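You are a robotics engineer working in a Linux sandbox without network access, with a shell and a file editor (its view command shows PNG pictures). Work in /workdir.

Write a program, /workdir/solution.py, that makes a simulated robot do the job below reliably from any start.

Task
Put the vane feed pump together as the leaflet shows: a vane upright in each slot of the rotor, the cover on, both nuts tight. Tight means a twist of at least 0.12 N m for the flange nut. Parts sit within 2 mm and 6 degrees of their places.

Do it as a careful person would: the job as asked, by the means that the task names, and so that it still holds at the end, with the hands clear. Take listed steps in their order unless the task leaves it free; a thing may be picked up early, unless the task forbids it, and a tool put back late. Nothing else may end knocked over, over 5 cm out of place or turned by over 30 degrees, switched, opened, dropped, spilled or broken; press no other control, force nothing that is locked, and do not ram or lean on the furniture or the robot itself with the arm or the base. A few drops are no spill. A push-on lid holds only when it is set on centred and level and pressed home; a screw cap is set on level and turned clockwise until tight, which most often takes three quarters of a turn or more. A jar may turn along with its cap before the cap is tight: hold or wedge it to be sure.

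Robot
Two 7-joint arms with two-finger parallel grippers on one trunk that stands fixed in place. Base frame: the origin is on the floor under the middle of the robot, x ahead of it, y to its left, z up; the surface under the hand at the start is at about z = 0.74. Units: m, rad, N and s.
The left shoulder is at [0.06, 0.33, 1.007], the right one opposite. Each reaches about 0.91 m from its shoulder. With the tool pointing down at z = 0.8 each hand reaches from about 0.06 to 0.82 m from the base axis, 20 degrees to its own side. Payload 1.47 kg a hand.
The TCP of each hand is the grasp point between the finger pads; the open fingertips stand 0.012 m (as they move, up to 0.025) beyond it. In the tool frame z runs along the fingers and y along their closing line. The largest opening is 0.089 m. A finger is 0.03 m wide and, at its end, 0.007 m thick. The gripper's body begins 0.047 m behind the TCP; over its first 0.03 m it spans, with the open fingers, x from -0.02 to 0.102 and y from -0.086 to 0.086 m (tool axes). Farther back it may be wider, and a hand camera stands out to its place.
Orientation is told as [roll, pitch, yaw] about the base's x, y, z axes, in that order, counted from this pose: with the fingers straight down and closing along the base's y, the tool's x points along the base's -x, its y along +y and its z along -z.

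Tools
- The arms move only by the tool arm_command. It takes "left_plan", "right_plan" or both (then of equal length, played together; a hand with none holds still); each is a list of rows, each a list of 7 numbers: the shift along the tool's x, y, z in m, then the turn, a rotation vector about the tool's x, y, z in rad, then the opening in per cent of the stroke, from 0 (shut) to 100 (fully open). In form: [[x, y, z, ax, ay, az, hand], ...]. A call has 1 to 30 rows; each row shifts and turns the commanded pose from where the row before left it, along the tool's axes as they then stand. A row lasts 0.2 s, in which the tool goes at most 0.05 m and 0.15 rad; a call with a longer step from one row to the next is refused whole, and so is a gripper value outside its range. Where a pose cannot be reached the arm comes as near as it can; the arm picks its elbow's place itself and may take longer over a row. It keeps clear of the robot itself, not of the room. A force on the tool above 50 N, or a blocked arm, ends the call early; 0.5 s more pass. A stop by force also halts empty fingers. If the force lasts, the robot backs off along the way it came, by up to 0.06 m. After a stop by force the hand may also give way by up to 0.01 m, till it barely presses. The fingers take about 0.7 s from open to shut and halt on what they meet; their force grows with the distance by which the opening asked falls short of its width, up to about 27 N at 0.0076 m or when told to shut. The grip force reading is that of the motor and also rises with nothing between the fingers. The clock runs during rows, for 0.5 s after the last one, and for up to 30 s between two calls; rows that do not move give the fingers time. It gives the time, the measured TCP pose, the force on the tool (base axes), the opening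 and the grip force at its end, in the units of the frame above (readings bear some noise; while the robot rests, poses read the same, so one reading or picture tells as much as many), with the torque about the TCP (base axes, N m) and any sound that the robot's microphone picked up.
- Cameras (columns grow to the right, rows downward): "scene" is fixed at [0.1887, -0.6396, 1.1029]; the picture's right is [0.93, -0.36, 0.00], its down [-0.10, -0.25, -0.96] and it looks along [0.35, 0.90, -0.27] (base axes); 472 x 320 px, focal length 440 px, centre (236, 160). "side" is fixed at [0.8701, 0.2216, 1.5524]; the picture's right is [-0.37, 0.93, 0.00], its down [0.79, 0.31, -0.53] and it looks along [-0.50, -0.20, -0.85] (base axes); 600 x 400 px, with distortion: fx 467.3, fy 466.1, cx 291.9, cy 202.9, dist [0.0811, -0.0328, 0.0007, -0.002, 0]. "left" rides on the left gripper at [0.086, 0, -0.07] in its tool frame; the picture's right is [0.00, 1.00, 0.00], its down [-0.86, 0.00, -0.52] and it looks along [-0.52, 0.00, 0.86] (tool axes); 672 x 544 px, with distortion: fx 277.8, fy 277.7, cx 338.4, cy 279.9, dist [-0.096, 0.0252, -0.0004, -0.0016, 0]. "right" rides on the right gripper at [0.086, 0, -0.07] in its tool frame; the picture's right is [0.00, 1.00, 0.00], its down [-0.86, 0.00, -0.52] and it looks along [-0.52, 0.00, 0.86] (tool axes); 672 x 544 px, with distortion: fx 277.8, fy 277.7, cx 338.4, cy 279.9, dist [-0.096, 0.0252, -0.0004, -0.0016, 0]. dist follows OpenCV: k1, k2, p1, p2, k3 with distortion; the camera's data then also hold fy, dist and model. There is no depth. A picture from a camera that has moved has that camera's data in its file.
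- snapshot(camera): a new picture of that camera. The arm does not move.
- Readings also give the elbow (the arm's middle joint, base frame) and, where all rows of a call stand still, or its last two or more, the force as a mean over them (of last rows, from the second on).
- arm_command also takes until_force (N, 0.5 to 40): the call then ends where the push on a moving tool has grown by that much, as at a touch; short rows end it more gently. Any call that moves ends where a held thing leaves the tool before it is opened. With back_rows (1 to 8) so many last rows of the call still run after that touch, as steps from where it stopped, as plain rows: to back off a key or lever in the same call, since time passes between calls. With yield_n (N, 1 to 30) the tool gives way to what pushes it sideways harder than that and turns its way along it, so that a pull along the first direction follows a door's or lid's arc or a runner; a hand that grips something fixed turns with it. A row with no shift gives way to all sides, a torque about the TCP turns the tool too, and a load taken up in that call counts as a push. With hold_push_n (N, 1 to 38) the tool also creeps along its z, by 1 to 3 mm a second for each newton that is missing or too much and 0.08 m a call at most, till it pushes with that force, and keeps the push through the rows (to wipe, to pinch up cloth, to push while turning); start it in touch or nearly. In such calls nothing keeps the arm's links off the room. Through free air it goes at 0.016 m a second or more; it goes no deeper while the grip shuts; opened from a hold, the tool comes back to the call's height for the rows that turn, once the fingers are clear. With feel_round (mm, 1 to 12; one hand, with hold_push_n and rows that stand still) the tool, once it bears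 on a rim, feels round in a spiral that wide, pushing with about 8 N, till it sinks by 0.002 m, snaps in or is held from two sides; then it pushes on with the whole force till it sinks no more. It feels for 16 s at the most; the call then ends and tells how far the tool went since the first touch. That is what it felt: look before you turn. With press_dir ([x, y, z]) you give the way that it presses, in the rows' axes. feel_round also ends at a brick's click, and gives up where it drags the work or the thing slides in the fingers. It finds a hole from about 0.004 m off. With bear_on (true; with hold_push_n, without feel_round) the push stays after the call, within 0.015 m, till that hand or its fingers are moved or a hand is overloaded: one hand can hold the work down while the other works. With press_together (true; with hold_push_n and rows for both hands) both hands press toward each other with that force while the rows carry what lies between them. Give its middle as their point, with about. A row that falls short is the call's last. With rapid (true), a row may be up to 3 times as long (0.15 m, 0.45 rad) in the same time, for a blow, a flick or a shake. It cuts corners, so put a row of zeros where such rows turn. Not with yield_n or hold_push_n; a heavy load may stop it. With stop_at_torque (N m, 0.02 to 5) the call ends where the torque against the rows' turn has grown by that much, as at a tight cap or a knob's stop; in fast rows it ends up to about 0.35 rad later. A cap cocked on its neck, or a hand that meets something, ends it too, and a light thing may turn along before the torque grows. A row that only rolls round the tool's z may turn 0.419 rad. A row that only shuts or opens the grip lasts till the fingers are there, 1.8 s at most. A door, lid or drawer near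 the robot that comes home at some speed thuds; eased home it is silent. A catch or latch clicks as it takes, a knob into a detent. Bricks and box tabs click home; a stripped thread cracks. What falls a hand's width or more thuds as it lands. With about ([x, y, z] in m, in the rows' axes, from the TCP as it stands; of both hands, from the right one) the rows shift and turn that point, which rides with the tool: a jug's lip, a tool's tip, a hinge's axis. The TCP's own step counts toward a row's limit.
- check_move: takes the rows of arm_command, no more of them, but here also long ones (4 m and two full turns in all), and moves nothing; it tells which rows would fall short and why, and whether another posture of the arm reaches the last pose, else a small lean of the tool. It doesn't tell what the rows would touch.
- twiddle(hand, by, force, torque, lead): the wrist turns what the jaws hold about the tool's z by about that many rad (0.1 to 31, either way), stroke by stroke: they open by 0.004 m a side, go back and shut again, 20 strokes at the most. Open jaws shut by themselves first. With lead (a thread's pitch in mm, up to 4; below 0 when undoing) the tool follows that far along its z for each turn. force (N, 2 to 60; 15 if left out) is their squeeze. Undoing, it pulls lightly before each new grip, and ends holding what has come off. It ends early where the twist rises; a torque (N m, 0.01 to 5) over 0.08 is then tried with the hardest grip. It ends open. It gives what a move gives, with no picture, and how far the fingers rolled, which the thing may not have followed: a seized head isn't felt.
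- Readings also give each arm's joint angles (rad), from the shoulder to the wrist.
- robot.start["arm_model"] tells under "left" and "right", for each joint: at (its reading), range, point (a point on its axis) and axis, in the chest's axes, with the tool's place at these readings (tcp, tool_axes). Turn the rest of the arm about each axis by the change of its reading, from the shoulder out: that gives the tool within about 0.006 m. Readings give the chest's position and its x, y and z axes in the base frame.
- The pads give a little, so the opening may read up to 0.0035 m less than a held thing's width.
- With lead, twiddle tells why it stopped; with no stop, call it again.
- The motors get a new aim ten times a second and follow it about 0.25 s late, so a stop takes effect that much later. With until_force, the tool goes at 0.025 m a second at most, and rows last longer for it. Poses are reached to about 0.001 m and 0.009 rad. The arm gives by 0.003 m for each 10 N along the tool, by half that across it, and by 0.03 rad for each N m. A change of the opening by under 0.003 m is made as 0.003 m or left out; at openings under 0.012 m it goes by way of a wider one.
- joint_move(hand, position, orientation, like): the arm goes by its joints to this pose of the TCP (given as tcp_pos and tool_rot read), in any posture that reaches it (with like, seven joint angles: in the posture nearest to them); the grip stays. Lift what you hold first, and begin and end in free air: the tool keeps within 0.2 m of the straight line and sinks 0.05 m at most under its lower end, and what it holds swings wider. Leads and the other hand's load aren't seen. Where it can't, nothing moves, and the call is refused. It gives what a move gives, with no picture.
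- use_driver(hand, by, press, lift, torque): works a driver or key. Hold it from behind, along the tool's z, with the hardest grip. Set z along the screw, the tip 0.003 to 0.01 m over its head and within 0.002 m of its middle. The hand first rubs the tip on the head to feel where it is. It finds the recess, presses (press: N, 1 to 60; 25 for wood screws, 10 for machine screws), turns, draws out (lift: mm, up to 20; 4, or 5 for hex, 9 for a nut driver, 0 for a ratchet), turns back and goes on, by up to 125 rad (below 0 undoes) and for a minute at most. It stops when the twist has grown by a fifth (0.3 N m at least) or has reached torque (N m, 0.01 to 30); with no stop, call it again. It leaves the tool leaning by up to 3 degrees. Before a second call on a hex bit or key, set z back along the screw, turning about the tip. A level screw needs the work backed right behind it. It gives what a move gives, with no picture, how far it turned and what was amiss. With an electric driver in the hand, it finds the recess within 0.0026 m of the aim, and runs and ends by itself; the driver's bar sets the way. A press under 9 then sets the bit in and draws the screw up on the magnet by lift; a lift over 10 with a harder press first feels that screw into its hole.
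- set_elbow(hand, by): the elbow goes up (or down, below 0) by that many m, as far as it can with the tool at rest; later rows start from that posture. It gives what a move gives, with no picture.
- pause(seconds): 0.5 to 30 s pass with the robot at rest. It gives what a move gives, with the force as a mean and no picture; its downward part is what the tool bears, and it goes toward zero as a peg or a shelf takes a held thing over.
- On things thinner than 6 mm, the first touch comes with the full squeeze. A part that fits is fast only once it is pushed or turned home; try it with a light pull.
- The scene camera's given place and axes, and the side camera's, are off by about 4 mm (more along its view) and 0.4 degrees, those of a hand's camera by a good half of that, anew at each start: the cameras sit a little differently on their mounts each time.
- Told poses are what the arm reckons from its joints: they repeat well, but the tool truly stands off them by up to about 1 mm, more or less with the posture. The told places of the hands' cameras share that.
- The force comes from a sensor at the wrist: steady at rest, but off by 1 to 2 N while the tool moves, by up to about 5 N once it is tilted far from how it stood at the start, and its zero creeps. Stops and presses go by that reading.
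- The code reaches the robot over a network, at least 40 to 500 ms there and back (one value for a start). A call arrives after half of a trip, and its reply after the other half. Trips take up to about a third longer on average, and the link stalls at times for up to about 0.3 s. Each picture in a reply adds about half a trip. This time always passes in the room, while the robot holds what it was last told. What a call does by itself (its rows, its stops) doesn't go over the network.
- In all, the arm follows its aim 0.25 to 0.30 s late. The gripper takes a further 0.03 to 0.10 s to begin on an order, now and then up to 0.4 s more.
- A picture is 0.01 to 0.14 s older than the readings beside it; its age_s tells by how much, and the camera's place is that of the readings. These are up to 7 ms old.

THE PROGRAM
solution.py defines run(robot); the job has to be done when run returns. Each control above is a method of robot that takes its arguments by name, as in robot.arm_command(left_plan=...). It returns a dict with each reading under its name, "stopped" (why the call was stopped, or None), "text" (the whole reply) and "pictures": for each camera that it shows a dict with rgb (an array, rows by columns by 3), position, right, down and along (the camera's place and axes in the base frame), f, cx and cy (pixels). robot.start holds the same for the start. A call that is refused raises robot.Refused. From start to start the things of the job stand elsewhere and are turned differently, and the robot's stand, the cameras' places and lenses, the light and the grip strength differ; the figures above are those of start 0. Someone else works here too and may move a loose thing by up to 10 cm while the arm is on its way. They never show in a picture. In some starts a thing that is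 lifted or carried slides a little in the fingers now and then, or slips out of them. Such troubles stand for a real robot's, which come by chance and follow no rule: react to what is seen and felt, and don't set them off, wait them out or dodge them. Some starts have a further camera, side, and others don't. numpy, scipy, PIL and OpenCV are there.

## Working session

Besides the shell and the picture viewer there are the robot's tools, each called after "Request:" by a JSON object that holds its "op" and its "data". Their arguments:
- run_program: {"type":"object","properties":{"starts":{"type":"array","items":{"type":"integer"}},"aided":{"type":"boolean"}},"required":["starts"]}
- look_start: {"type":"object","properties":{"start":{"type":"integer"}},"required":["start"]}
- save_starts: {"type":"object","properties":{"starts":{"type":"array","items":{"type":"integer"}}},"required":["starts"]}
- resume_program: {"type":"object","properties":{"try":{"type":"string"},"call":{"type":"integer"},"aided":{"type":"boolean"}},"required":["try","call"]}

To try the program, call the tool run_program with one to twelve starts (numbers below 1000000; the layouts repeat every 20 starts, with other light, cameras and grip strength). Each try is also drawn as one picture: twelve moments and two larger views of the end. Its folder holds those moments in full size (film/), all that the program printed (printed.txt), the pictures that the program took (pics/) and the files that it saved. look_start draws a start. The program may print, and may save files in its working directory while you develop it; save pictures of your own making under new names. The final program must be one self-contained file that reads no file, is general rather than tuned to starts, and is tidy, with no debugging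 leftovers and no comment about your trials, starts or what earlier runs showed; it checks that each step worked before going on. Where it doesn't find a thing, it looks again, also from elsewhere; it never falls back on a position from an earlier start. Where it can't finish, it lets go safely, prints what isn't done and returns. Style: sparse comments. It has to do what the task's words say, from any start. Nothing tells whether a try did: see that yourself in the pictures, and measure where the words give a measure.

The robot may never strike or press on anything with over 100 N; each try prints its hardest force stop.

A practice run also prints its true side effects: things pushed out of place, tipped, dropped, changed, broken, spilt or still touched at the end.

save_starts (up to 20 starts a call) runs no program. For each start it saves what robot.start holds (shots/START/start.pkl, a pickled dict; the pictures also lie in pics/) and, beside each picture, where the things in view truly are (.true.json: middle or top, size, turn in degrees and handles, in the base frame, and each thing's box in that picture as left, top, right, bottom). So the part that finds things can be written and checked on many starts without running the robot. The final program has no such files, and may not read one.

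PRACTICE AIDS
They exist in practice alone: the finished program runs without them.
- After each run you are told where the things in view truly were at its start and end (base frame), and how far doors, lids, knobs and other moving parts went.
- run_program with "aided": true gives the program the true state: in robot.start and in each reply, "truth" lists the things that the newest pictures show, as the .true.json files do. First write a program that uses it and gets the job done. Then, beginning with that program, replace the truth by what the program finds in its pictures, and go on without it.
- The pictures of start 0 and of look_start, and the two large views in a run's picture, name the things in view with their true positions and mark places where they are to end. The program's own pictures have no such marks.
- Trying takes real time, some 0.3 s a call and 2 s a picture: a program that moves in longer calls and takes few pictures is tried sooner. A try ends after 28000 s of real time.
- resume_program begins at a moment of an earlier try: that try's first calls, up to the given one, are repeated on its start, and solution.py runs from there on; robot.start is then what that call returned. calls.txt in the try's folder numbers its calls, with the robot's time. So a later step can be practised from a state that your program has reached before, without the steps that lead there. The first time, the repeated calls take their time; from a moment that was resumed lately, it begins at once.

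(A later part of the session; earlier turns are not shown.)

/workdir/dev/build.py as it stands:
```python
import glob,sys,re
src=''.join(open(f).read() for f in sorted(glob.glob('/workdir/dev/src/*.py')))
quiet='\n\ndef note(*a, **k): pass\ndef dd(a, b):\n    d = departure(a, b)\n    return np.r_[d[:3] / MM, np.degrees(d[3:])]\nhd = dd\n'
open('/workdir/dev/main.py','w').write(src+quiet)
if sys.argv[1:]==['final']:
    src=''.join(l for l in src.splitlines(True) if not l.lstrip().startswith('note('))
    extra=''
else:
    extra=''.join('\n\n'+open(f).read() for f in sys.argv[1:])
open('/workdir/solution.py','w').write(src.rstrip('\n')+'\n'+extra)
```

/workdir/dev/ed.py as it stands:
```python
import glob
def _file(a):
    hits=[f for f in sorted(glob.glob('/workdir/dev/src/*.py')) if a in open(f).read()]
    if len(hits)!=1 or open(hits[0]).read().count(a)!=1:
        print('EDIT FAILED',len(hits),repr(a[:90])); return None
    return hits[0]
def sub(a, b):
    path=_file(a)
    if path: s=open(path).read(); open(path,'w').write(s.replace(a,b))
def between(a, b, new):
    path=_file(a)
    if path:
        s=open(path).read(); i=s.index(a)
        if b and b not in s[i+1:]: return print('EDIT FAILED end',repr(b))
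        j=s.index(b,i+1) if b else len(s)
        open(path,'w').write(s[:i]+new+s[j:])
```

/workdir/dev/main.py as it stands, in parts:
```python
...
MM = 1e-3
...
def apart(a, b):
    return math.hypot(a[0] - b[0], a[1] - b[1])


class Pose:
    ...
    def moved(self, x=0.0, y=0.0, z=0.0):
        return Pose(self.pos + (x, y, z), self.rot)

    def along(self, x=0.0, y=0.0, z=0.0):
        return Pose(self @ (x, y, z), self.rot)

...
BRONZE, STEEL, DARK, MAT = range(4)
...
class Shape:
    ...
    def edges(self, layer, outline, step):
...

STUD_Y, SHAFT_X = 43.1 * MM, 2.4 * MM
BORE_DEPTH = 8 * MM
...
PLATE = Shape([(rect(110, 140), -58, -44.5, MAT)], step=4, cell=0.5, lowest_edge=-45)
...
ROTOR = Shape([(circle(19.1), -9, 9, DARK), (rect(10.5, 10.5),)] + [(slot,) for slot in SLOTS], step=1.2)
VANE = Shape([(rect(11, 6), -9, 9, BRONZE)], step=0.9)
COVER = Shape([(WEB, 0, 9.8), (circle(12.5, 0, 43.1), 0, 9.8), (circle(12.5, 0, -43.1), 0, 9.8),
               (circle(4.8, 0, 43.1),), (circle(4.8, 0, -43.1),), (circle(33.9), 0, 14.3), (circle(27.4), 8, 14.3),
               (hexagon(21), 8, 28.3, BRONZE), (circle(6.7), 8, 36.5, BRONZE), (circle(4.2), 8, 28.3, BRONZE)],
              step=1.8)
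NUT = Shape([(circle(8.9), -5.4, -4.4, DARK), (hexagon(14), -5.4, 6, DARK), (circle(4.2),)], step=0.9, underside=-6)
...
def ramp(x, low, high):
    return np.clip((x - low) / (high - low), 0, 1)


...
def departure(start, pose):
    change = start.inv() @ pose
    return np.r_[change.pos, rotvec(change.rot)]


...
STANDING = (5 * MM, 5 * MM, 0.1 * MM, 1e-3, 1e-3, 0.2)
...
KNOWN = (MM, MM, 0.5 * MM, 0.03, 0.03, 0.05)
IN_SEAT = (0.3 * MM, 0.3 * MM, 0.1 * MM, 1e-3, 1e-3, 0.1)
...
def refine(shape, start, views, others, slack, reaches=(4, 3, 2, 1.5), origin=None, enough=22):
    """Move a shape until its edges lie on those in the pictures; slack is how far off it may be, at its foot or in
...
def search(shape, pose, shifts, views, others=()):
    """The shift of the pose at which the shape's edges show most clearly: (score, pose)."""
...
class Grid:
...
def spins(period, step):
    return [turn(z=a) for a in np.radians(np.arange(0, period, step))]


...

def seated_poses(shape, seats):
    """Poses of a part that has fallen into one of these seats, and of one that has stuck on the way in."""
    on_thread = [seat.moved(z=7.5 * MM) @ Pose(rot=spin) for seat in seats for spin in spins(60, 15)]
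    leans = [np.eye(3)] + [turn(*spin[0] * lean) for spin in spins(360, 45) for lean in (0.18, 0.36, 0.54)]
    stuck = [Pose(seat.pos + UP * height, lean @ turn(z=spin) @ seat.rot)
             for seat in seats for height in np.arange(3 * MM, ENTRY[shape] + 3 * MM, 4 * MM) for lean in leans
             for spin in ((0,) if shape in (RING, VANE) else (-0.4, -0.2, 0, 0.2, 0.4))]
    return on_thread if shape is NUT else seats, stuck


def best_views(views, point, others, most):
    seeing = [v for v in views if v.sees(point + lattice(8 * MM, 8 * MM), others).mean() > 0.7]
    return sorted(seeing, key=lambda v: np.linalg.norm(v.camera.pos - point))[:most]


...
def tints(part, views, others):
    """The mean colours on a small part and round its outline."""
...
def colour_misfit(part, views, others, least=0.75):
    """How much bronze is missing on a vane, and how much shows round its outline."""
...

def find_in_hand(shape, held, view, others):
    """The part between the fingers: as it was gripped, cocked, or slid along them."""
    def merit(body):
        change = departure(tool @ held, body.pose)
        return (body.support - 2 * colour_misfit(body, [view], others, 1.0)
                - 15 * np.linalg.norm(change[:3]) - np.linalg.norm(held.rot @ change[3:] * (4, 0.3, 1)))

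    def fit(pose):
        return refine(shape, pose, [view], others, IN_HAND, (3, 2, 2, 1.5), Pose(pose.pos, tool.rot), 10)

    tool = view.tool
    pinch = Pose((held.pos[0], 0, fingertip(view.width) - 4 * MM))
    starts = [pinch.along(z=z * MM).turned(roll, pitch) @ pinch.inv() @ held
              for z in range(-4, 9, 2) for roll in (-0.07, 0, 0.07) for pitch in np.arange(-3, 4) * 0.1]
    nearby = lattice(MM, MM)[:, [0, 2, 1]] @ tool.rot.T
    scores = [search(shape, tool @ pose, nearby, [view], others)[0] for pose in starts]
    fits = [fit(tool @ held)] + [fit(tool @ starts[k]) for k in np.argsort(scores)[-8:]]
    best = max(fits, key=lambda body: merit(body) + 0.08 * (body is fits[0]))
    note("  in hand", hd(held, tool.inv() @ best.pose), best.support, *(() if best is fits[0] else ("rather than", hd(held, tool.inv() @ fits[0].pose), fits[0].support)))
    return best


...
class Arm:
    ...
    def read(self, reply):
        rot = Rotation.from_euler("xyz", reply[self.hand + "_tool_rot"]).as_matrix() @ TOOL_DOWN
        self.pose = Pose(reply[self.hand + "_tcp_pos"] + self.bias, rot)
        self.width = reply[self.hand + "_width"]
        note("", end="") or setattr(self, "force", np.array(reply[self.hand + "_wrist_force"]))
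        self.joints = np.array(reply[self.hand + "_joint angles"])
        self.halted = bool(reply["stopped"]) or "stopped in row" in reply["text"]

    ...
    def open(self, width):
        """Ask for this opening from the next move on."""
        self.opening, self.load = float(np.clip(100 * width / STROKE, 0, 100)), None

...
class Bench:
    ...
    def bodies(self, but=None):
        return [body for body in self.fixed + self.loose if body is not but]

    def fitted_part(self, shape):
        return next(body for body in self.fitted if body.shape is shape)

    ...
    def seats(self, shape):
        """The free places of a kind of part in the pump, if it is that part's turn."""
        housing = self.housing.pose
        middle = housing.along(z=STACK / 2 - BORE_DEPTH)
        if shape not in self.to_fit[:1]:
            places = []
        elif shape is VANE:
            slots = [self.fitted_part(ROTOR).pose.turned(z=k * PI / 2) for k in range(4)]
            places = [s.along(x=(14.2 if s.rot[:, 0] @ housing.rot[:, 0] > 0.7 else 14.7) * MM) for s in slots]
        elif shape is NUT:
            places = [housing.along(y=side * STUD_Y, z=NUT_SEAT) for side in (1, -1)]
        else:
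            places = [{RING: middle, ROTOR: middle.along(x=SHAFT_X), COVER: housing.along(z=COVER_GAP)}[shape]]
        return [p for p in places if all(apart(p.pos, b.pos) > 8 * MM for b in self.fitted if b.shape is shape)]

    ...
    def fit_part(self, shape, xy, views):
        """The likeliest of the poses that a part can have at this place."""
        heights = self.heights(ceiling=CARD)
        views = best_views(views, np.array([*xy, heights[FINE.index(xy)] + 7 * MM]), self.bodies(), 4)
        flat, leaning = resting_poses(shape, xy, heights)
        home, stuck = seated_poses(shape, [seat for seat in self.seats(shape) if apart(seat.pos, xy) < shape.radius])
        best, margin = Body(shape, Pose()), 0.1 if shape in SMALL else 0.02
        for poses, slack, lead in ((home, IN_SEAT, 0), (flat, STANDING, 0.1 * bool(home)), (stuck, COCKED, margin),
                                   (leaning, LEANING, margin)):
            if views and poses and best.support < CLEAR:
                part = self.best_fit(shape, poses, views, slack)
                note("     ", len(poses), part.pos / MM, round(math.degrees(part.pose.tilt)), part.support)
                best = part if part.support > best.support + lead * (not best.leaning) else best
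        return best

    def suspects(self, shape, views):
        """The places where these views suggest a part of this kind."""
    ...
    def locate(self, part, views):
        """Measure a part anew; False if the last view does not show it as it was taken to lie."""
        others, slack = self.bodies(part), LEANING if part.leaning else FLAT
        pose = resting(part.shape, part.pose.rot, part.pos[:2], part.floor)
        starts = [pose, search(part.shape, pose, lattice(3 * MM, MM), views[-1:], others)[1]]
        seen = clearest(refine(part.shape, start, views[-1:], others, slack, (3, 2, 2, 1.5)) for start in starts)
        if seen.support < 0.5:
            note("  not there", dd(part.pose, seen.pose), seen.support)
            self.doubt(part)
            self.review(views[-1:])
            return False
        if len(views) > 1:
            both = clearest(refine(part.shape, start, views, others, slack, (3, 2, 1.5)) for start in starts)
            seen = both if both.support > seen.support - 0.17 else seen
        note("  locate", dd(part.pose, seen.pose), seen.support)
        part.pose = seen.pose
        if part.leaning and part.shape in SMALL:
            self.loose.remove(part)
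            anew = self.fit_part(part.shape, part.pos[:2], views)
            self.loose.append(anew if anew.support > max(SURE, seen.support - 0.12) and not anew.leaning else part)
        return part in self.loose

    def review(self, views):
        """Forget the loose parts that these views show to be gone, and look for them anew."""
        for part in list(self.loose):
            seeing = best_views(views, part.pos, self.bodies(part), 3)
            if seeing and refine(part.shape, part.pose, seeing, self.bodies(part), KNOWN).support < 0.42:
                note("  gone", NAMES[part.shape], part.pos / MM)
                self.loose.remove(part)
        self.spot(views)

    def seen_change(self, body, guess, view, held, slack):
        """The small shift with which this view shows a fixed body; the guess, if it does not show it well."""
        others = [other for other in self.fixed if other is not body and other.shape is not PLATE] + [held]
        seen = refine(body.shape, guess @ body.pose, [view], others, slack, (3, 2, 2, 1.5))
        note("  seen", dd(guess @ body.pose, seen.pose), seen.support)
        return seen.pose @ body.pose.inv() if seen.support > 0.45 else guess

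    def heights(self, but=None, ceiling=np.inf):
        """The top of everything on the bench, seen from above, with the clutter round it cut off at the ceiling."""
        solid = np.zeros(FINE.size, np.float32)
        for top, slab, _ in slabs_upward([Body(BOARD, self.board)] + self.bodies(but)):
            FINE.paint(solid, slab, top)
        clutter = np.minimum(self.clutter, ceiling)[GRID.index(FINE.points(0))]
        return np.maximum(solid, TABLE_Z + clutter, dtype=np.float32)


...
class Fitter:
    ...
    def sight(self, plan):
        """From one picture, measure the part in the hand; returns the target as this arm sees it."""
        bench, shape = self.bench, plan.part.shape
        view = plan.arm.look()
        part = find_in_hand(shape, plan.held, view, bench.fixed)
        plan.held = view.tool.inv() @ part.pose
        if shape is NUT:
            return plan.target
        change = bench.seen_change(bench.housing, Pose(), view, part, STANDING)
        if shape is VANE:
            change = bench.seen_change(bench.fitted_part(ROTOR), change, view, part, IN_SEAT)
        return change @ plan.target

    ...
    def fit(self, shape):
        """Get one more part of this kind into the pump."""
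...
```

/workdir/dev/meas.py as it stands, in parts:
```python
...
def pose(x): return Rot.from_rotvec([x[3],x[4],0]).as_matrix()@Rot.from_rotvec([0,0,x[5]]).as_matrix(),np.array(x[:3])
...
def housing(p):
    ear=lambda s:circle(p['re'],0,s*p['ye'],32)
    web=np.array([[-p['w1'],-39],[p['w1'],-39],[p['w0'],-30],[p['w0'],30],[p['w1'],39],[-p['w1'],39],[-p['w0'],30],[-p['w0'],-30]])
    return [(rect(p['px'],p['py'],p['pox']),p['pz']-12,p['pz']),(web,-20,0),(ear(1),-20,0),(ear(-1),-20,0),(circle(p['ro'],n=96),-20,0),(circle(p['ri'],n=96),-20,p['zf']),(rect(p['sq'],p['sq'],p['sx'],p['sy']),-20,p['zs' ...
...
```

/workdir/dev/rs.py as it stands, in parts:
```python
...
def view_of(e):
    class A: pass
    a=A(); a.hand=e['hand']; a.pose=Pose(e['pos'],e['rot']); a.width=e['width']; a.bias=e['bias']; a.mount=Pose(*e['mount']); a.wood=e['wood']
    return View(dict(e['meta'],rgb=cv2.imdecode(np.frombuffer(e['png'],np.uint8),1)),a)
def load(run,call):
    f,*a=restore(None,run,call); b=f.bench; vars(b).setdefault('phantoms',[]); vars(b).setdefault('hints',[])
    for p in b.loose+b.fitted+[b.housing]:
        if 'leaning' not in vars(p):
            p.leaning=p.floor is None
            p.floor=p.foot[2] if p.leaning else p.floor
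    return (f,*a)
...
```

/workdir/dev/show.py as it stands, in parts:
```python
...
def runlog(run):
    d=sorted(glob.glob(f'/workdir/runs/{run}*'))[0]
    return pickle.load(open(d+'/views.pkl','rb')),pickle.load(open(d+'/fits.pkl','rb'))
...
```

```bash
cd /workdir/dev; cat > e1.py <<'E'
from ed import *
sub('''def find_in_hand(''','''def standing_out(part, views, others):
    """Extra support for a lying nut that is a lone grey spot: its lower faces mirror the ground and hide edges."""
    if part.shape is not NUT or not part.lying:
        return 0.0
    on, off = tints(part, views, others)
    return 0.15 * ramp(on[STEEL] - 2 * off[STEEL], 0.4, 0.7)


def find_in_hand(''')
sub('''def seated_poses(shape, seats):
    """Poses of a part that has fallen into one of these seats, and of one that has stuck on the way in."""
    on_thread = [seat.moved(z=7.5 * MM) @ Pose(rot=spin) for seat in seats for spin in spins(60, 15)]
''','''def slides(shape, seats):
    """The places that a part can have in these seats: a vane may stand farther out in its slot."""
    return [seat.along(x=out * MM) for seat in seats for out in ((0, 1.5, 3, 4.5) if shape is VANE else (0,))]


def seated_poses(shape, seats):
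    """Poses of a part that has fallen into one of these seats, and of one that has stuck on the way in."""
    on_thread = [seat.moved(z=7.5 * MM) @ Pose(rot=spin) for seat in seats for spin in spins(60, 15)]
''')
sub('''    return on_thread if shape is NUT else seats, stuck''','''    return on_thread if shape is NUT else slides(shape, seats), stuck''')
sub('''                best = part if part.support > best.support + lead * (not best.leaning) else best
        return best
''','''                best = part if part.support > best.support + lead * (not best.leaning) else best
        best.support += standing_out(best, views, self.bodies())
        return best
''')
sub('''        if seen.support < 0.5:
''','''        if seen.support + standing_out(seen, views[-1:], others) < 0.5:
''')
sub('''            seeing = best_views(views, part.pos, self.bodies(part), 3)
            if seeing and refine(part.shape, part.pose, seeing, self.bodies(part), KNOWN).support < 0.42:
''','''            others = self.bodies(part)
            seeing = best_views(views, part.pos, others, 3)
            seen = refine(part.shape, part.pose, seeing, others, KNOWN) if seeing else None
            if seen and seen.support + standing_out(seen, seeing, others) < 0.42:
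''')
sub('''    def seen_change(self, body, guess, view, held, slack):''','''    def seen_change(self, body, guess, view, slack, *held):''')
sub('''other.shape is not PLATE] + [held]''','''other.shape is not PLATE] + list(held)''')
sub('''Pose(), view, part, STANDING)''','''Pose(), view, STANDING, part)''')
sub('''change, view, part, IN_SEAT)''','''change, view, IN_SEAT, part)''')
sub('''    def heights(self, but=None''','''    def measure_vanes(self, view):
        """Note where in its slot this view shows each vane; returns those that stand too far out."""
        rotor, vanes = self.fitted_part(ROTOR), [body for body in self.fitted if body.shape is VANE]
        change = self.seen_change(rotor, self.seen_change(self.housing, Pose(), view, STANDING), view, IN_SEAT)
        for vane in vanes:
            others, seat = self.bodies(vane), vane.pose.along(x=VANE_R - apart(vane.pos, rotor.pos))
            fits = [refine(VANE, change @ pose, [view], others, IN_SEAT, (3, 2, 1.5)) for pose in slides(VANE, [seat])]
            seen = max(fits, key=lambda fit: fit.support - 2 * colour_misfit(fit, [view], others, 1.0))
            vane.pose = seat.along(x=departure(change @ seat, seen.pose)[0])
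            note("  vane at", np.round(rotor.pose.rot @ rotor.pose.rot.T @ (vane.pos - rotor.pos)[:3] / MM, 1), seen.support, colour_misfit(seen, [view], others, 1.0))
        return [vane for vane in vanes if apart(vane.pos, rotor.pos) > VANE_R + 1.2 * MM]

    def heights(self, but=None''')
sub('''STUD_Y, SHAFT_X = 43.1 * MM, 2.4 * MM''','''STUD_Y, SHAFT_X, VANE_R = 43.1 * MM, 2.4 * MM, 14.7 * MM''')
sub('''[s.along(x=(14.2 if s.rot[:, 0] @ housing.rot[:, 0] > 0.7 else 14.7) * MM) for s in slots]''','''[s.along(x=VANE_R - 0.5 * MM * (s.rot[:, 0] @ housing.rot[:, 0] > 0.7)) for s in slots]''')
E
python3 e1.py; python3 build.py final
cat > t_mv.py <<'E'
exec(open('/workdir/dev/rs.py').read())
import sys,glob,re
_note=note
for d in sorted(glob.glob('/workdir/runs/'+sys.argv[1]+'*')):
    run=d.split('/')[-1]
    try: txt=open(d+'/log.txt').read()
    except Exception: continue
    m=re.search(r'\[v(\d+)\]  check[^\n]*\n(?:[^\n]*\n)*?(?:<\d+>)*<(\d+)>COVER plan',txt[txt.rfind('VANE plan'):])
    if not m: continue
    L,F=runlog(run)
    f,*_=load(run,int(m.group(2))); b=f.bench
    out=[]
    def note(*a,**k):
        if 'vane at' in a[0]: out.append('%5.1f %4.1f %.2f %.2f'%(a[1][0],a[1][1],a[2],a[3]))
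    far=b.measure_vanes(view_of(L[int(m.group(1))]))
    print(run,len(far),' | '.join(out))
E
python3 t_mv.py '0[23][4789]'
```

```text
024_start37 0 -13.6  0.0 0.82 0.56 |  14.8 -0.0 0.69 0.44 |  -0.0 -14.5 0.76 0.54 |   0.0 14.6 0.64 0.27
027_start10 0  -0.0 14.4 0.62 0.34 | -13.4 -0.0 0.82 0.37 |   0.0 -14.2 0.63 0.42 |  10.7  0.0 0.60 0.28
027_start13 0 -13.4 -0.0 0.71 0.37 |  13.7  0.0 0.68 0.39 |  -0.0 14.6 0.75 0.16 |   0.0 -14.5 0.70 0.37
027_start18 0 -14.2  0.0 0.75 0.58 |  13.7 -0.0 0.91 0.56 |  -0.0 -14.8 1.00 0.62 |   0.0 14.5 0.73 0.35
027_start19 0 -14.7  0.0 0.87 0.37 |  13.7 -0.0 0.76 0.61 |   0.0 14.6 0.71 0.51 |  -0.0 -14.7 0.72 0.32
028_start40 0 -14.6  0.0 0.67 0.37 |  -0.0 -14.2 0.61 0.40 |   0.0 14.3 0.55 0.36 |  14.5 -0.0 0.78 0.24
028_start41 0 -14.2 -0.0 0.79 0.52 |   0.0 -13.3 0.83 0.44 |  13.7  0.0 0.78 0.48 |  -0.0 14.6 0.69 0.32
028_start43 0  13.6  0.0 0.81 0.50 |   0.0 -14.5 0.64 0.51 | -14.4 -0.0 0.81 0.54 |  -0.0 14.6 0.77 0.35
028_start45 0 -13.5  0.0 0.73 0.55 |  12.2 -0.0 0.67 0.47 |   0.0 14.6 0.61 0.47 |  -0.0 -14.7 0.74 0.24
028_start46 0   0.1 -14.2 0.61 0.42 | -13.3 -0.1 0.95 0.36 |  -0.1 14.6 0.69 0.41 |  15.0  0.1 0.62 0.27
028_start48 0 -13.4 -0.0 0.88 0.48 |  -0.0 14.8 0.77 0.42 |  14.7  0.0 0.71 0.43 |   0.0 -14.9 0.88 0.26
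028_start49 0 -13.3  0.0 0.88 0.51 |  13.7 -0.0 0.81 0.51 |   0.0 14.6 0.68 0.51 |  -0.0 -14.5 0.69 0.31
028_start51 1   0.0 -13.5 0.80 0.31 | -14.9 -0.0 0.87 0.30 |  -0.0 15.9 0.60 0.39 |  10.7  0.0 0.69 0.26
028_start52 1 -14.4 -0.0 0.66 0.50 |  16.1  0.0 0.78 0.63 |   0.0 -11.8 0.68 0.32
028_start56 0 -14.1  0.0 0.74 0.59 |  13.7 -0.0 0.74 0.53 |  -0.0 -13.4 0.77 0.55 |   0.0 14.5 0.53 0.29
029_start72 0 -14.4  0.0 0.60 0.47 |  14.8 -0.0 0.52 0.51 |  -0.0 -13.4 0.97 0.44 |   0.0 14.5 0.79 0.28
029_start92 2 -14.3 -0.0 0.65 0.59 |  16.0  0.0 0.65 0.59 |   0.0 -13.4 0.96 0.65 |  -0.0 17.7 0.74 0.42
034_start42 0 -14.5  0.0 0.80 0.57 |  -0.0 -14.7 0.79 0.59 |  14.3 -0.0 0.59 0.53 |   0.0 14.5 0.73 0.32
034_start44 0   0.0 -13.4 1.00 0.59 | -14.6 -0.0 0.80 0.57 |  14.3  0.0 0.61 0.54 |  -0.0 15.0 0.93 0.35
034_start47 0 -13.5  0.0 0.76 0.53 |  13.6 -0.0 0.70 0.52 |  -0.0 -14.7 0.83 0.57 |   0.0 10.2 0.57 0.32
034_start50 1   0.0 16.0 0.68 0.44 | -14.5  0.0 0.61 0.35 |  -0.0 -13.5 0.98 0.35 |  13.7 -0.0 0.51 0.28
034_start53 0 -13.4 -0.0 0.83 0.36 |  13.8  0.0 0.70 0.32 |  -0.0 14.6 0.52 0.13 |   0.0 -13.3 0.83 0.31
034_start54 1  -0.0 -13.4 0.88 0.54 | -14.3  0.0 0.62 0.56 |  13.6 -0.0 0.80 0.48 |   0.0 16.2 0.72 0.28
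034_start55 1   0.0 -13.4 0.97 0.43 | -19.2 -0.0 0.80 0.38 |  14.6  0.0 0.65 0.42 |  -0.0 10.4 0.70 0.18
034_start57 0  -0.0 -13.4 0.92 0.55 | -13.5  0.0 0.91 0.49 |  14.3 -0.0 0.64 0.46 |   0.0 14.8 0.55 0.32
034_start58 0  14.3 -0.0 0.55 0.41 | -14.2  0.0 0.77 0.32 |  -0.0 -13.3 0.73 0.38 |   0.0 14.8 0.62 0.15
034_start59 2 -13.4  0.0 0.95 0.44 |  16.1 -0.0 0.67 0.60 |   0.0 17.6 0.76 0.56 |  -0.0 -14.7 0.72 0.23
039_start62 1 -16.2  0.0 0.74 0.38 |  14.5 -0.0 0.72 0.39 |  -0.0 -14.7 0.97 0.77 |   0.0 14.6 0.56 0.33
039_start64 0  -0.0 -14.8 0.61 0.33 | -14.5  0.0 0.55 0.37 |   0.0 13.4 0.75 0.45 |  10.7 -0.0 0.60 0.32
039_start74 0   0.0 -14.6 0.61 0.19 | -14.9 -0.0 0.73 0.29 |  14.8  0.0 0.71 0.28 |  -0.0 15.0 0.97 0.36
```

```bash
cd /workdir/dev; ls; wc -l src/*; diff -r src src_v5
```

```text
a.txt
b.txt
ba.pkl
build.py
cal.pkl
data.py
e1.py
ed.py
fing.py
found.pkl
found_0.pkl
found_11.pkl
found_2.pkl
found_8.pkl
hpar.pkl
hpar2.pkl
ik.py
lg
lib0.py
m0.png
m1.png
main.py
meas.py
meas2.py
meas3.py
mont.py
res
rs.py
show.py
src
src_v1
src_v2
src_v3
src_v4
src_v5
t1.py
t2.py
t3.py
t_cal.py
t_cal2.py
t_cal3.py
t_clut.py
t_col.py
t_dbg.py
t_down.py
t_find.py
t_h.py
t_hand.py
t_housing.py
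t_loc.py
t_map.py
t_mv.py
t_nut.py
t_plan.py
t_plan2.py
t_r.py
t_reg.py
t_tint.py
t_tw.py
t_tw2.py
t_x.py
t_y.py
truth.py
v0.py
v1.py
vis0.py
x_collect.py
x_drop.py
x_jam.py
x_log.py
x_nudge.py
x_res.py
x_run.py
x_stop.py
x_t.py
   93 src/10_geometry.py
  189 src/20_models.py
  304 src/30_vision.py
  206 src/35_find.py
  243 src/40_arm.py
  290 src/50_bench.py
  286 src/60_plan.py
  318 src/70_work.py
 1929 total
diff -r src/20_models.py src_v5/20_models.py
92c92
< STUD_Y, SHAFT_X, VANE_R = 43.1 * MM, 2.4 * MM, 14.7 * MM
---
> STUD_Y, SHAFT_X = 43.1 * MM, 2.4 * MM
diff -r src/35_find.py src_v5/35_find.py
115,119d114
< def slides(shape, seats):
<     """The places that a part can have in these seats: a vane may stand farther out in its slot."""
<     return [seat.along(x=out * MM) for seat in seats for out in ((0, 1.5, 3, 4.5) if shape is VANE else (0,))]
< 
< 
127c122
<     return on_thread if shape is NUT else slides(shape, seats), stuck
---
>     return on_thread if shape is NUT else seats, stuck
152,154c147,151
< def tints(part, views, others):
<     """The mean colours on a small part and round its outline."""
<     points, on, off = part.pose @ part.shape.bulk, [np.zeros(4)], [np.zeros(4)]
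---
> def colour_misfit(part, views, others, least=0.75):
>     """How much bronze is missing on a vane, and how much shows round its outline."""
>     if part.shape is not VANE:
>         return 0.0
>     points, on, off = part.pose @ VANE.bulk, [np.zeros(4)], [np.zeros(4)]
164,171c161
<     return np.mean(on, axis=0), np.mean(off, axis=0)
< 
< 
< def colour_misfit(part, views, others, least=0.75):
<     """How much bronze is missing on a vane, and how much shows round its outline."""
<     if part.shape is not VANE:
<         return 0.0
<     on, off = tints(part, views, others)
---
>     on, off = np.mean(on, axis=0), np.mean(off, axis=0)
175,182d164
< 
< 
< def standing_out(part, views, others):
<     """Extra support for a lying nut that is a lone grey spot: its lower faces mirror the ground and hide edges."""
<     if part.shape is not NUT or not part.lying:
<         return 0.0
<     on, off = tints(part, views, others)
<     return 0.15 * ramp(on[STEEL] - 2 * off[STEEL], 0.4, 0.7)
diff -r src/50_bench.py src_v5/50_bench.py
131c131
<             places = [s.along(x=VANE_R - 0.5 * MM * (s.rot[:, 0] @ housing.rot[:, 0] > 0.7)) for s in slots]
---
>             places = [s.along(x=(14.2 if s.rot[:, 0] @ housing.rot[:, 0] > 0.7 else 14.7) * MM) for s in slots]
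168d167
<         best.support += standing_out(best, views, self.bodies())
236c235
<         if seen.support + standing_out(seen, views[-1:], others) < 0.5:
---
>         if seen.support < 0.5:
255,258c254,255
<             others = self.bodies(part)
<             seeing = best_views(views, part.pos, others, 3)
<             seen = refine(part.shape, part.pose, seeing, others, KNOWN) if seeing else None
<             if seen and seen.support + standing_out(seen, seeing, others) < 0.42:
---
>             seeing = best_views(views, part.pos, self.bodies(part), 3)
>             if seeing and refine(part.shape, part.pose, seeing, self.bodies(part), KNOWN).support < 0.42:
263c260
<     def seen_change(self, body, guess, view, slack, *held):
---
>     def seen_change(self, body, guess, view, held, slack):
265c262
<         others = [other for other in self.fixed if other is not body and other.shape is not PLATE] + list(held)
---
>         others = [other for other in self.fixed if other is not body and other.shape is not PLATE] + [held]
269,280d265
< 
<     def measure_vanes(self, view):
<         """Note where in its slot this view shows each vane; returns those that stand too far out."""
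<         rotor, vanes = self.fitted_part(ROTOR), [body for body in self.fitted if body.shape is VANE]
<         change = self.seen_change(rotor, self.seen_change(self.housing, Pose(), view, STANDING), view, IN_SEAT)
<         for vane in vanes:
<             others, seat = self.bodies(vane), vane.pose.along(x=VANE_R - apart(vane.pos, rotor.pos))
<             fits = [refine(VANE, change @ pose, [view], others, IN_SEAT, (3, 2, 1.5)) for pose in slides(VANE, [seat])]
<             seen = max(fits, key=lambda fit: fit.support - 2 * colour_misfit(fit, [view], others, 1.0))
<             vane.pose = seat.along(x=departure(change @ seat, seen.pose)[0])
<             note("  vane at", np.round(rotor.pose.rot @ rotor.pose.rot.T @ (vane.pos - rotor.pos)[:3] / MM, 1), seen.support, colour_misfit(seen, [view], others, 1.0))
<         return [vane for vane in vanes if apart(vane.pos, rotor.pos) > VANE_R + 1.2 * MM]
diff -r src/70_work.py src_v5/70_work.py
123c123
<         change = bench.seen_change(bench.housing, Pose(), view, STANDING, part)
---
>         change = bench.seen_change(bench.housing, Pose(), view, part, STANDING)
125c125
<             change = bench.seen_change(bench.fitted_part(ROTOR), change, view, IN_SEAT, part)
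---
>             change = bench.seen_change(bench.fitted_part(ROTOR), change, view, part, IN_SEAT)
```

```bash
cd /workdir/dev; cat src/10_geometry.py src/20_models.py
```

```text
"""Assemble the vane feed pump: liner ring, rotor, four vanes, cover and two flange nuts."""
import collections
import contextlib
import copy
import dataclasses
import functools
import itertools
import math

import cv2
import numpy as np
from scipy import ndimage
from scipy.spatial.transform import Rotation

MM = 1e-3
PI = math.pi
UP = np.array([0.0, 0.0, 1.0])
TOOL_DOWN = np.diag([-1.0, 1.0, -1.0])
TABLE_Z = 0.74
BOARD_Z = TABLE_Z + 12 * MM
HOUSING_Z = BOARD_Z + 58 * MM
CARD = 10 * MM
STROKE = 88.8 * MM


class Trouble(Exception):
    """The job cannot be finished."""


class Slip(Exception):
    """The part has left the fingers."""


# ---------------------------------------------------------------- geometry

def turn(x=0.0, y=0.0, z=0.0):
    return Rotation.from_rotvec([x, y, z]).as_matrix()


def rotvec(rot):
    return Rotation.from_matrix(rot).as_rotvec()


def unit(v):
    return v / np.maximum(np.linalg.norm(v, axis=-1, keepdims=True), 1e-12)


def swing(a, b):
    """Rotation vector of the shortest turn from unit vector a to unit vector b."""
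    axis = np.cross(a, b)
    return unit(axis) * math.atan2(np.linalg.norm(axis), a @ b)


def level(rot):
    """The rotation with its z axis swung upright."""
    return turn(*swing(rot[:, 2], UP)) @ rot


def apart(a, b):
    return math.hypot(a[0] - b[0], a[1] - b[1])


class Pose:
    def __init__(self, pos=(0.0, 0.0, 0.0), rot=np.eye(3)):
        self.pos = np.array(pos, float)
        self.rot = np.array(rot, float)

    def __matmul__(self, other):
        if isinstance(other, Pose):
            return Pose(self.pos + self.rot @ other.pos, self.rot @ other.rot)
        return np.asarray(other) @ self.rot.T + self.pos

    def inv(self):
        return Pose(-self.rot.T @ self.pos, self.rot.T)

    def moved(self, x=0.0, y=0.0, z=0.0):
        return Pose(self.pos + (x, y, z), self.rot)

    def along(self, x=0.0, y=0.0, z=0.0):
        return Pose(self @ (x, y, z), self.rot)

    def turned(self, x=0.0, y=0.0, z=0.0):
        return Pose(self.pos, self.rot @ turn(x, y, z))

    @property
    def tilt(self):
        return math.acos(np.clip(self.rot[2, 2], -1, 1))


def pointing_down(pos, yaw):
    return Pose(pos, turn(z=yaw) @ TOOL_DOWN)


# ---------------------------------------------------------------- models (outlines in mm)

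BRONZE, STEEL, DARK, MAT = range(4)
Layer = collections.namedtuple("Layer", "outline bottom top colour", defaults=(0, 0, STEEL))


def circle(r, x=0.0, y=0.0):
    a = np.linspace(0, 2 * PI, 64, endpoint=False)
    return np.c_[x + r * np.cos(a), y + r * np.sin(a)]


def rect(w, h, x=0.0, y=0.0):
    return np.array([[-w, -h], [w, -h], [w, h], [-w, h]]) / 2 + (x, y)


def hexagon(flats):
    a = np.arange(6) * PI / 3
    return flats / math.sqrt(3) * np.c_[np.cos(a), np.sin(a)]


class Shape:
    """A solid painted in layers, each over those before it; a layer without height is a hole."""

    def __init__(self, layers, step, cell=0.2, lowest_edge=-99.0, underside=None):
        layers = [Layer(*layer) for layer in layers]
        solid = [layer for layer in layers if layer.top > layer.bottom]
        self.cell, self.step = cell, step * MM
        self.half = max(np.abs(layer.outline).max() for layer in layers) + 2
        self.label = np.zeros((int(2 * self.half / cell) + 1,) * 2, np.uint8)
        for i, layer in enumerate(layers, 1):
            corners = np.round((layer.outline[:, ::-1] + self.half) / cell * 16).astype(np.int32)
            cv2.fillPoly(self.label, [corners], i, shift=4)
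        spans = [(np.inf, -np.inf)] + [(lo, hi) if hi > lo else (np.inf, -np.inf) for _, lo, hi, _ in layers]
        self.bottoms, self.tops = np.array(spans).T
        self.bottom = ndimage.maximum_filter(self.bottoms[self.label], 4)
        self.top = ndimage.minimum_filter(self.tops[self.label], 4)
        edges = np.array([e for i, layer in enumerate(layers, 1) for e in self.edges(i, layer.outline, step)])
        edges = edges[edges[:, 2] >= lowest_edge]
        self.points, self.tangents = edges[:, :3] * MM, edges[:, 3:]
        self.slabs = [np.array([(*p, z) for z in (lo, hi) for p in outline]) * MM for outline, lo, hi, _ in solid]
        self.colours = [layer.colour for layer in solid]
        if underside is not None:
            self.slabs[0][:len(solid[0].outline), 2] = underside * MM
        self.corners = np.vstack(self.slabs)
        self.radius = np.linalg.norm(self.corners, axis=1).max()

    def bulk(self):
        """Points spread evenly through the solid."""
        points = np.mgrid[-1:1:24j, -1:1:24j, -1:1:24j].reshape(3, -1).T * self.radius
        return points[self.contains(points)]

    def index(self, xy):
        ij = np.clip(np.round((xy + self.half) / self.cell).astype(int), 0, len(self.label) - 1)
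        return ij[..., 0], ij[..., 1]

    def edges(self, layer, outline, step):
        sides = np.roll(outline, -1, 0) - outline
        lengths = np.linalg.norm(sides, axis=1)
        ends = np.cumsum(lengths)
        angular = len(outline) < 12
        for s in np.arange(step / 2, ends[-1], step):
            k = np.searchsorted(ends, s)
            run = s - ends[k] + lengths[k]
            if angular and min(run, lengths[k] - run) < 0.7:
                continue
            t = sides[k] / lengths[k]
            p = outline[k] + run * t
            pair = [self.label[self.index(p + d * self.cell * np.array([t[1], -t[0]]))] for d in (-2, 2)]
            if layer not in pair:
                continue
            heights = list(self.tops[pair]) if self.tops[pair[0]] != self.tops[pair[1]] else []
            if self.bottoms[pair[0]] != self.bottoms[pair[1]]:
                heights.append(self.bottoms[pair].min())
            yield from ((*p, z, *t, 0) for z in heights if np.isfinite(z))
        for p in outline if angular and np.isfinite(self.tops[layer]) else ():
            out = unit(p - outline.mean(0)) * 3 * self.cell
            if self.label[self.index(p - out)] == layer:
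                foot = max(self.bottoms[layer], self.tops[self.label[self.index(p + out)]])
                yield from ((*p, z, 0, 0, 1) for z in np.arange(foot + 1, self.tops[layer] - 0.7, step))

    def blocks(self, points, eye):
        """Which points are hidden from the eye by this solid; all in its own frame."""
        steps = np.r_[np.arange(0.8, 10, 0.7), np.arange(10, 40, 1.5), np.arange(40, 130, 3.0)]
        return self.contains(points[:, None] + unit(eye - points)[:, None] * steps[:, None] * MM).any(1)

    def contains(self, points):
        ij, z = self.index(points[..., :2] / MM), points[..., 2] / MM
        return (z < self.top[ij] - 0.1) & (z > self.bottom[ij] + 0.1)


STUD_Y, SHAFT_X, VANE_R = 43.1 * MM, 2.4 * MM, 14.7 * MM
BORE_DEPTH = 8 * MM
STACK = 18 * MM
COVER_GAP = STACK - 2 * BORE_DEPTH
NUT_SEAT = COVER_GAP + 16 * MM

WEB = np.array([(-11.5, -39), (11.5, -39), (16.5, -30), (16.5, 30),
                (11.5, 39), (-11.5, 39), (-16.5, 30), (-16.5, -30)])
SLOTS = [rect(13, 6.7, 14.6), rect(13, 6.7, -14.6), rect(6.7, 13, 0, 14.6), rect(6.7, 13, 0, -14.6)]

BOARD = Shape([(rect(220, 420), -12, 0)], step=6, cell=1.0, lowest_edge=-0.5)
PLATE = Shape([(rect(110, 140), -58, -44.5, MAT)], step=4, cell=0.5, lowest_edge=-45)
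HOUSING = Shape([(WEB, -22, 0), (circle(12.5, 0, 43.1), -22, 0), (circle(12.5, 0, -43.1), -22, 0),
                 (circle(34), -22, 0), (circle(27.4), -22, -8.1), (rect(10, 10, 2.4), -22, 5.8, DARK),
                 (circle(3.3, 0, 43.1), -22, 28), (circle(3.3, 0, -43.1), -22, 28)], step=1.8, lowest_edge=-10)
RING = Shape([(circle(27), -8.3, 8.3, DARK), (circle(22.9),)], step=2)
ROTOR = Shape([(circle(19.1), -9, 9, DARK), (rect(10.5, 10.5),)] + [(slot,) for slot in SLOTS], step=1.2)
VANE = Shape([(rect(11, 6), -9, 9, BRONZE)], step=0.9)
COVER = Shape([(WEB, 0, 9.8), (circle(12.5, 0, 43.1), 0, 9.8), (circle(12.5, 0, -43.1), 0, 9.8),
               (circle(4.8, 0, 43.1),), (circle(4.8, 0, -43.1),), (circle(33.9), 0, 14.3), (circle(27.4), 8, 14.3),
               (hexagon(21), 8, 28.3, BRONZE), (circle(6.7), 8, 36.5, BRONZE), (circle(4.2), 8, 28.3, BRONZE)],
              step=1.8)
NUT = Shape([(circle(8.9), -5.4, -4.4, DARK), (hexagon(14), -5.4, 6, DARK), (circle(4.2),)], step=0.9, underside=-6)
SMALL = (VANE, NUT)
STEPS = [RING, ROTOR, VANE, VANE, VANE, VANE, COVER, NUT, NUT]
# How high over its seat a part first meets the pump, and under which height it has found its way in.
ENTRY = {RING: 8 * MM, ROTOR: 18 * MM, VANE: 18 * MM, COVER: 26 * MM, NUT: 16 * MM}
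INSIDE = {RING: 2.5 * MM, ROTOR: 11.5 * MM, VANE: 13 * MM, COVER: 2.5 * MM, NUT: 13 * MM}
NAMES = {RING: "liner ring", ROTOR: "rotor", VANE: "vane", COVER: "cover", NUT: "flange nut"}


class Body:
    """A shape at a pose; support is the share of its edges that were seen, floor the height that it rests on."""

    def __init__(self, shape, pose, support=0.0):
        self.shape, self.pose, self.support = shape, pose, support
        self.floor, self.leaning = self.foot[2], False

    @property
    def pos(self):
        return self.pose.pos

    @property
    def corners(self):
        return self.pose @ self.shape.corners

    @property
    def foot(self):
        corners = self.corners
        return corners[corners[:, 2].argmin()]

    @property
    def top(self):
        return self.corners[:, 2].max()

    @property
    def upright(self):
        return self.pose.tilt < 0.8

    @property
    def lying(self):
        return abs(self.pose.tilt - PI / 2) < PI / 2 - 0.8


def slabs_upward(bodies):
    """The convex pieces of the bodies as (top, corners, colour), the lowest first."""
    slabs = [(b.pose @ slab, colour) for b in bodies for slab, colour in zip(b.shape.slabs, b.shape.colours)]
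    return sorted(((float(slab[:, 2].max()), slab, colour) for slab, colour in slabs), key=lambda slab: slab[0])


def fingertip(width):
    """How far the fingertips stand beyond the TCP; the fingers swing on links."""
    return math.sqrt((55 * MM) ** 2 - (width / 2 - 8.9 * MM) ** 2) - 30 * MM


def hand_boxes(narrow, wide):
    """Boxes (x0, x1, y0, y1, z0, z1) round the hand while it opens from narrow to wide."""
    a, b = narrow / MM / 2, wide / MM / 2
    t = max(fingertip(narrow), fingertip(wide)) / MM
    finger = [(-16, 16, a, b + 6.7, t - 40, t), (-8.5, 8.5, a + 6, b + 13, t - 45, t - 7),
              (-16, 16, min(a + 3, 14), b + 17, t - 75, t - 37), (-9, 9, a + 15, b + 32, t - 75, t - 46),
              (-9, 9, a + 30, b + 48, t - 90, t - 55)]
    mirrored = [(x0, x1, -y1, -y0, z0, z1) for x0, x1, y0, y1, z0, z1 in finger]
    body = [(-22, 30, -52, 52, -70, -40), (-37, 37, -52, 52, -150, -62), (-62, -30, -25, 25, -135, -72),
            (68, 104, -20, 20, -95, -47), (-48, 48, -48, 48, -290, -150)]
    return np.array([box for pair in zip(finger, mirrored) for box in pair] + body) * MM


def pad_edges():
    """Outline of the wide open pads as the hand camera sees it: points and tangents in the tool frame."""
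    y, t = STROKE / MM / 2, fingertip(STROKE) / MM
    lines = [((-11, y + 0.5, t - 0.6), (11, y + 0.5, t - 0.6)), ((-15, y + 0.45, t - 30), (-15, y + 0.45, t - 6)),
             ((16, y + 7, t - 15), (16, y + 7, t - 4)), ((15, y + 3.2, t - 1), (15, y + 6, t - 1))]
    ends = np.array([np.array(line) * (1, side, 1) for line in lines for side in (1, -1)]) * MM
    points = np.vstack([np.linspace(a, b, 10) for a, b in ends])
    return points, np.repeat(unit(ends[:, 1] - ends[:, 0]), 10, axis=0)
```

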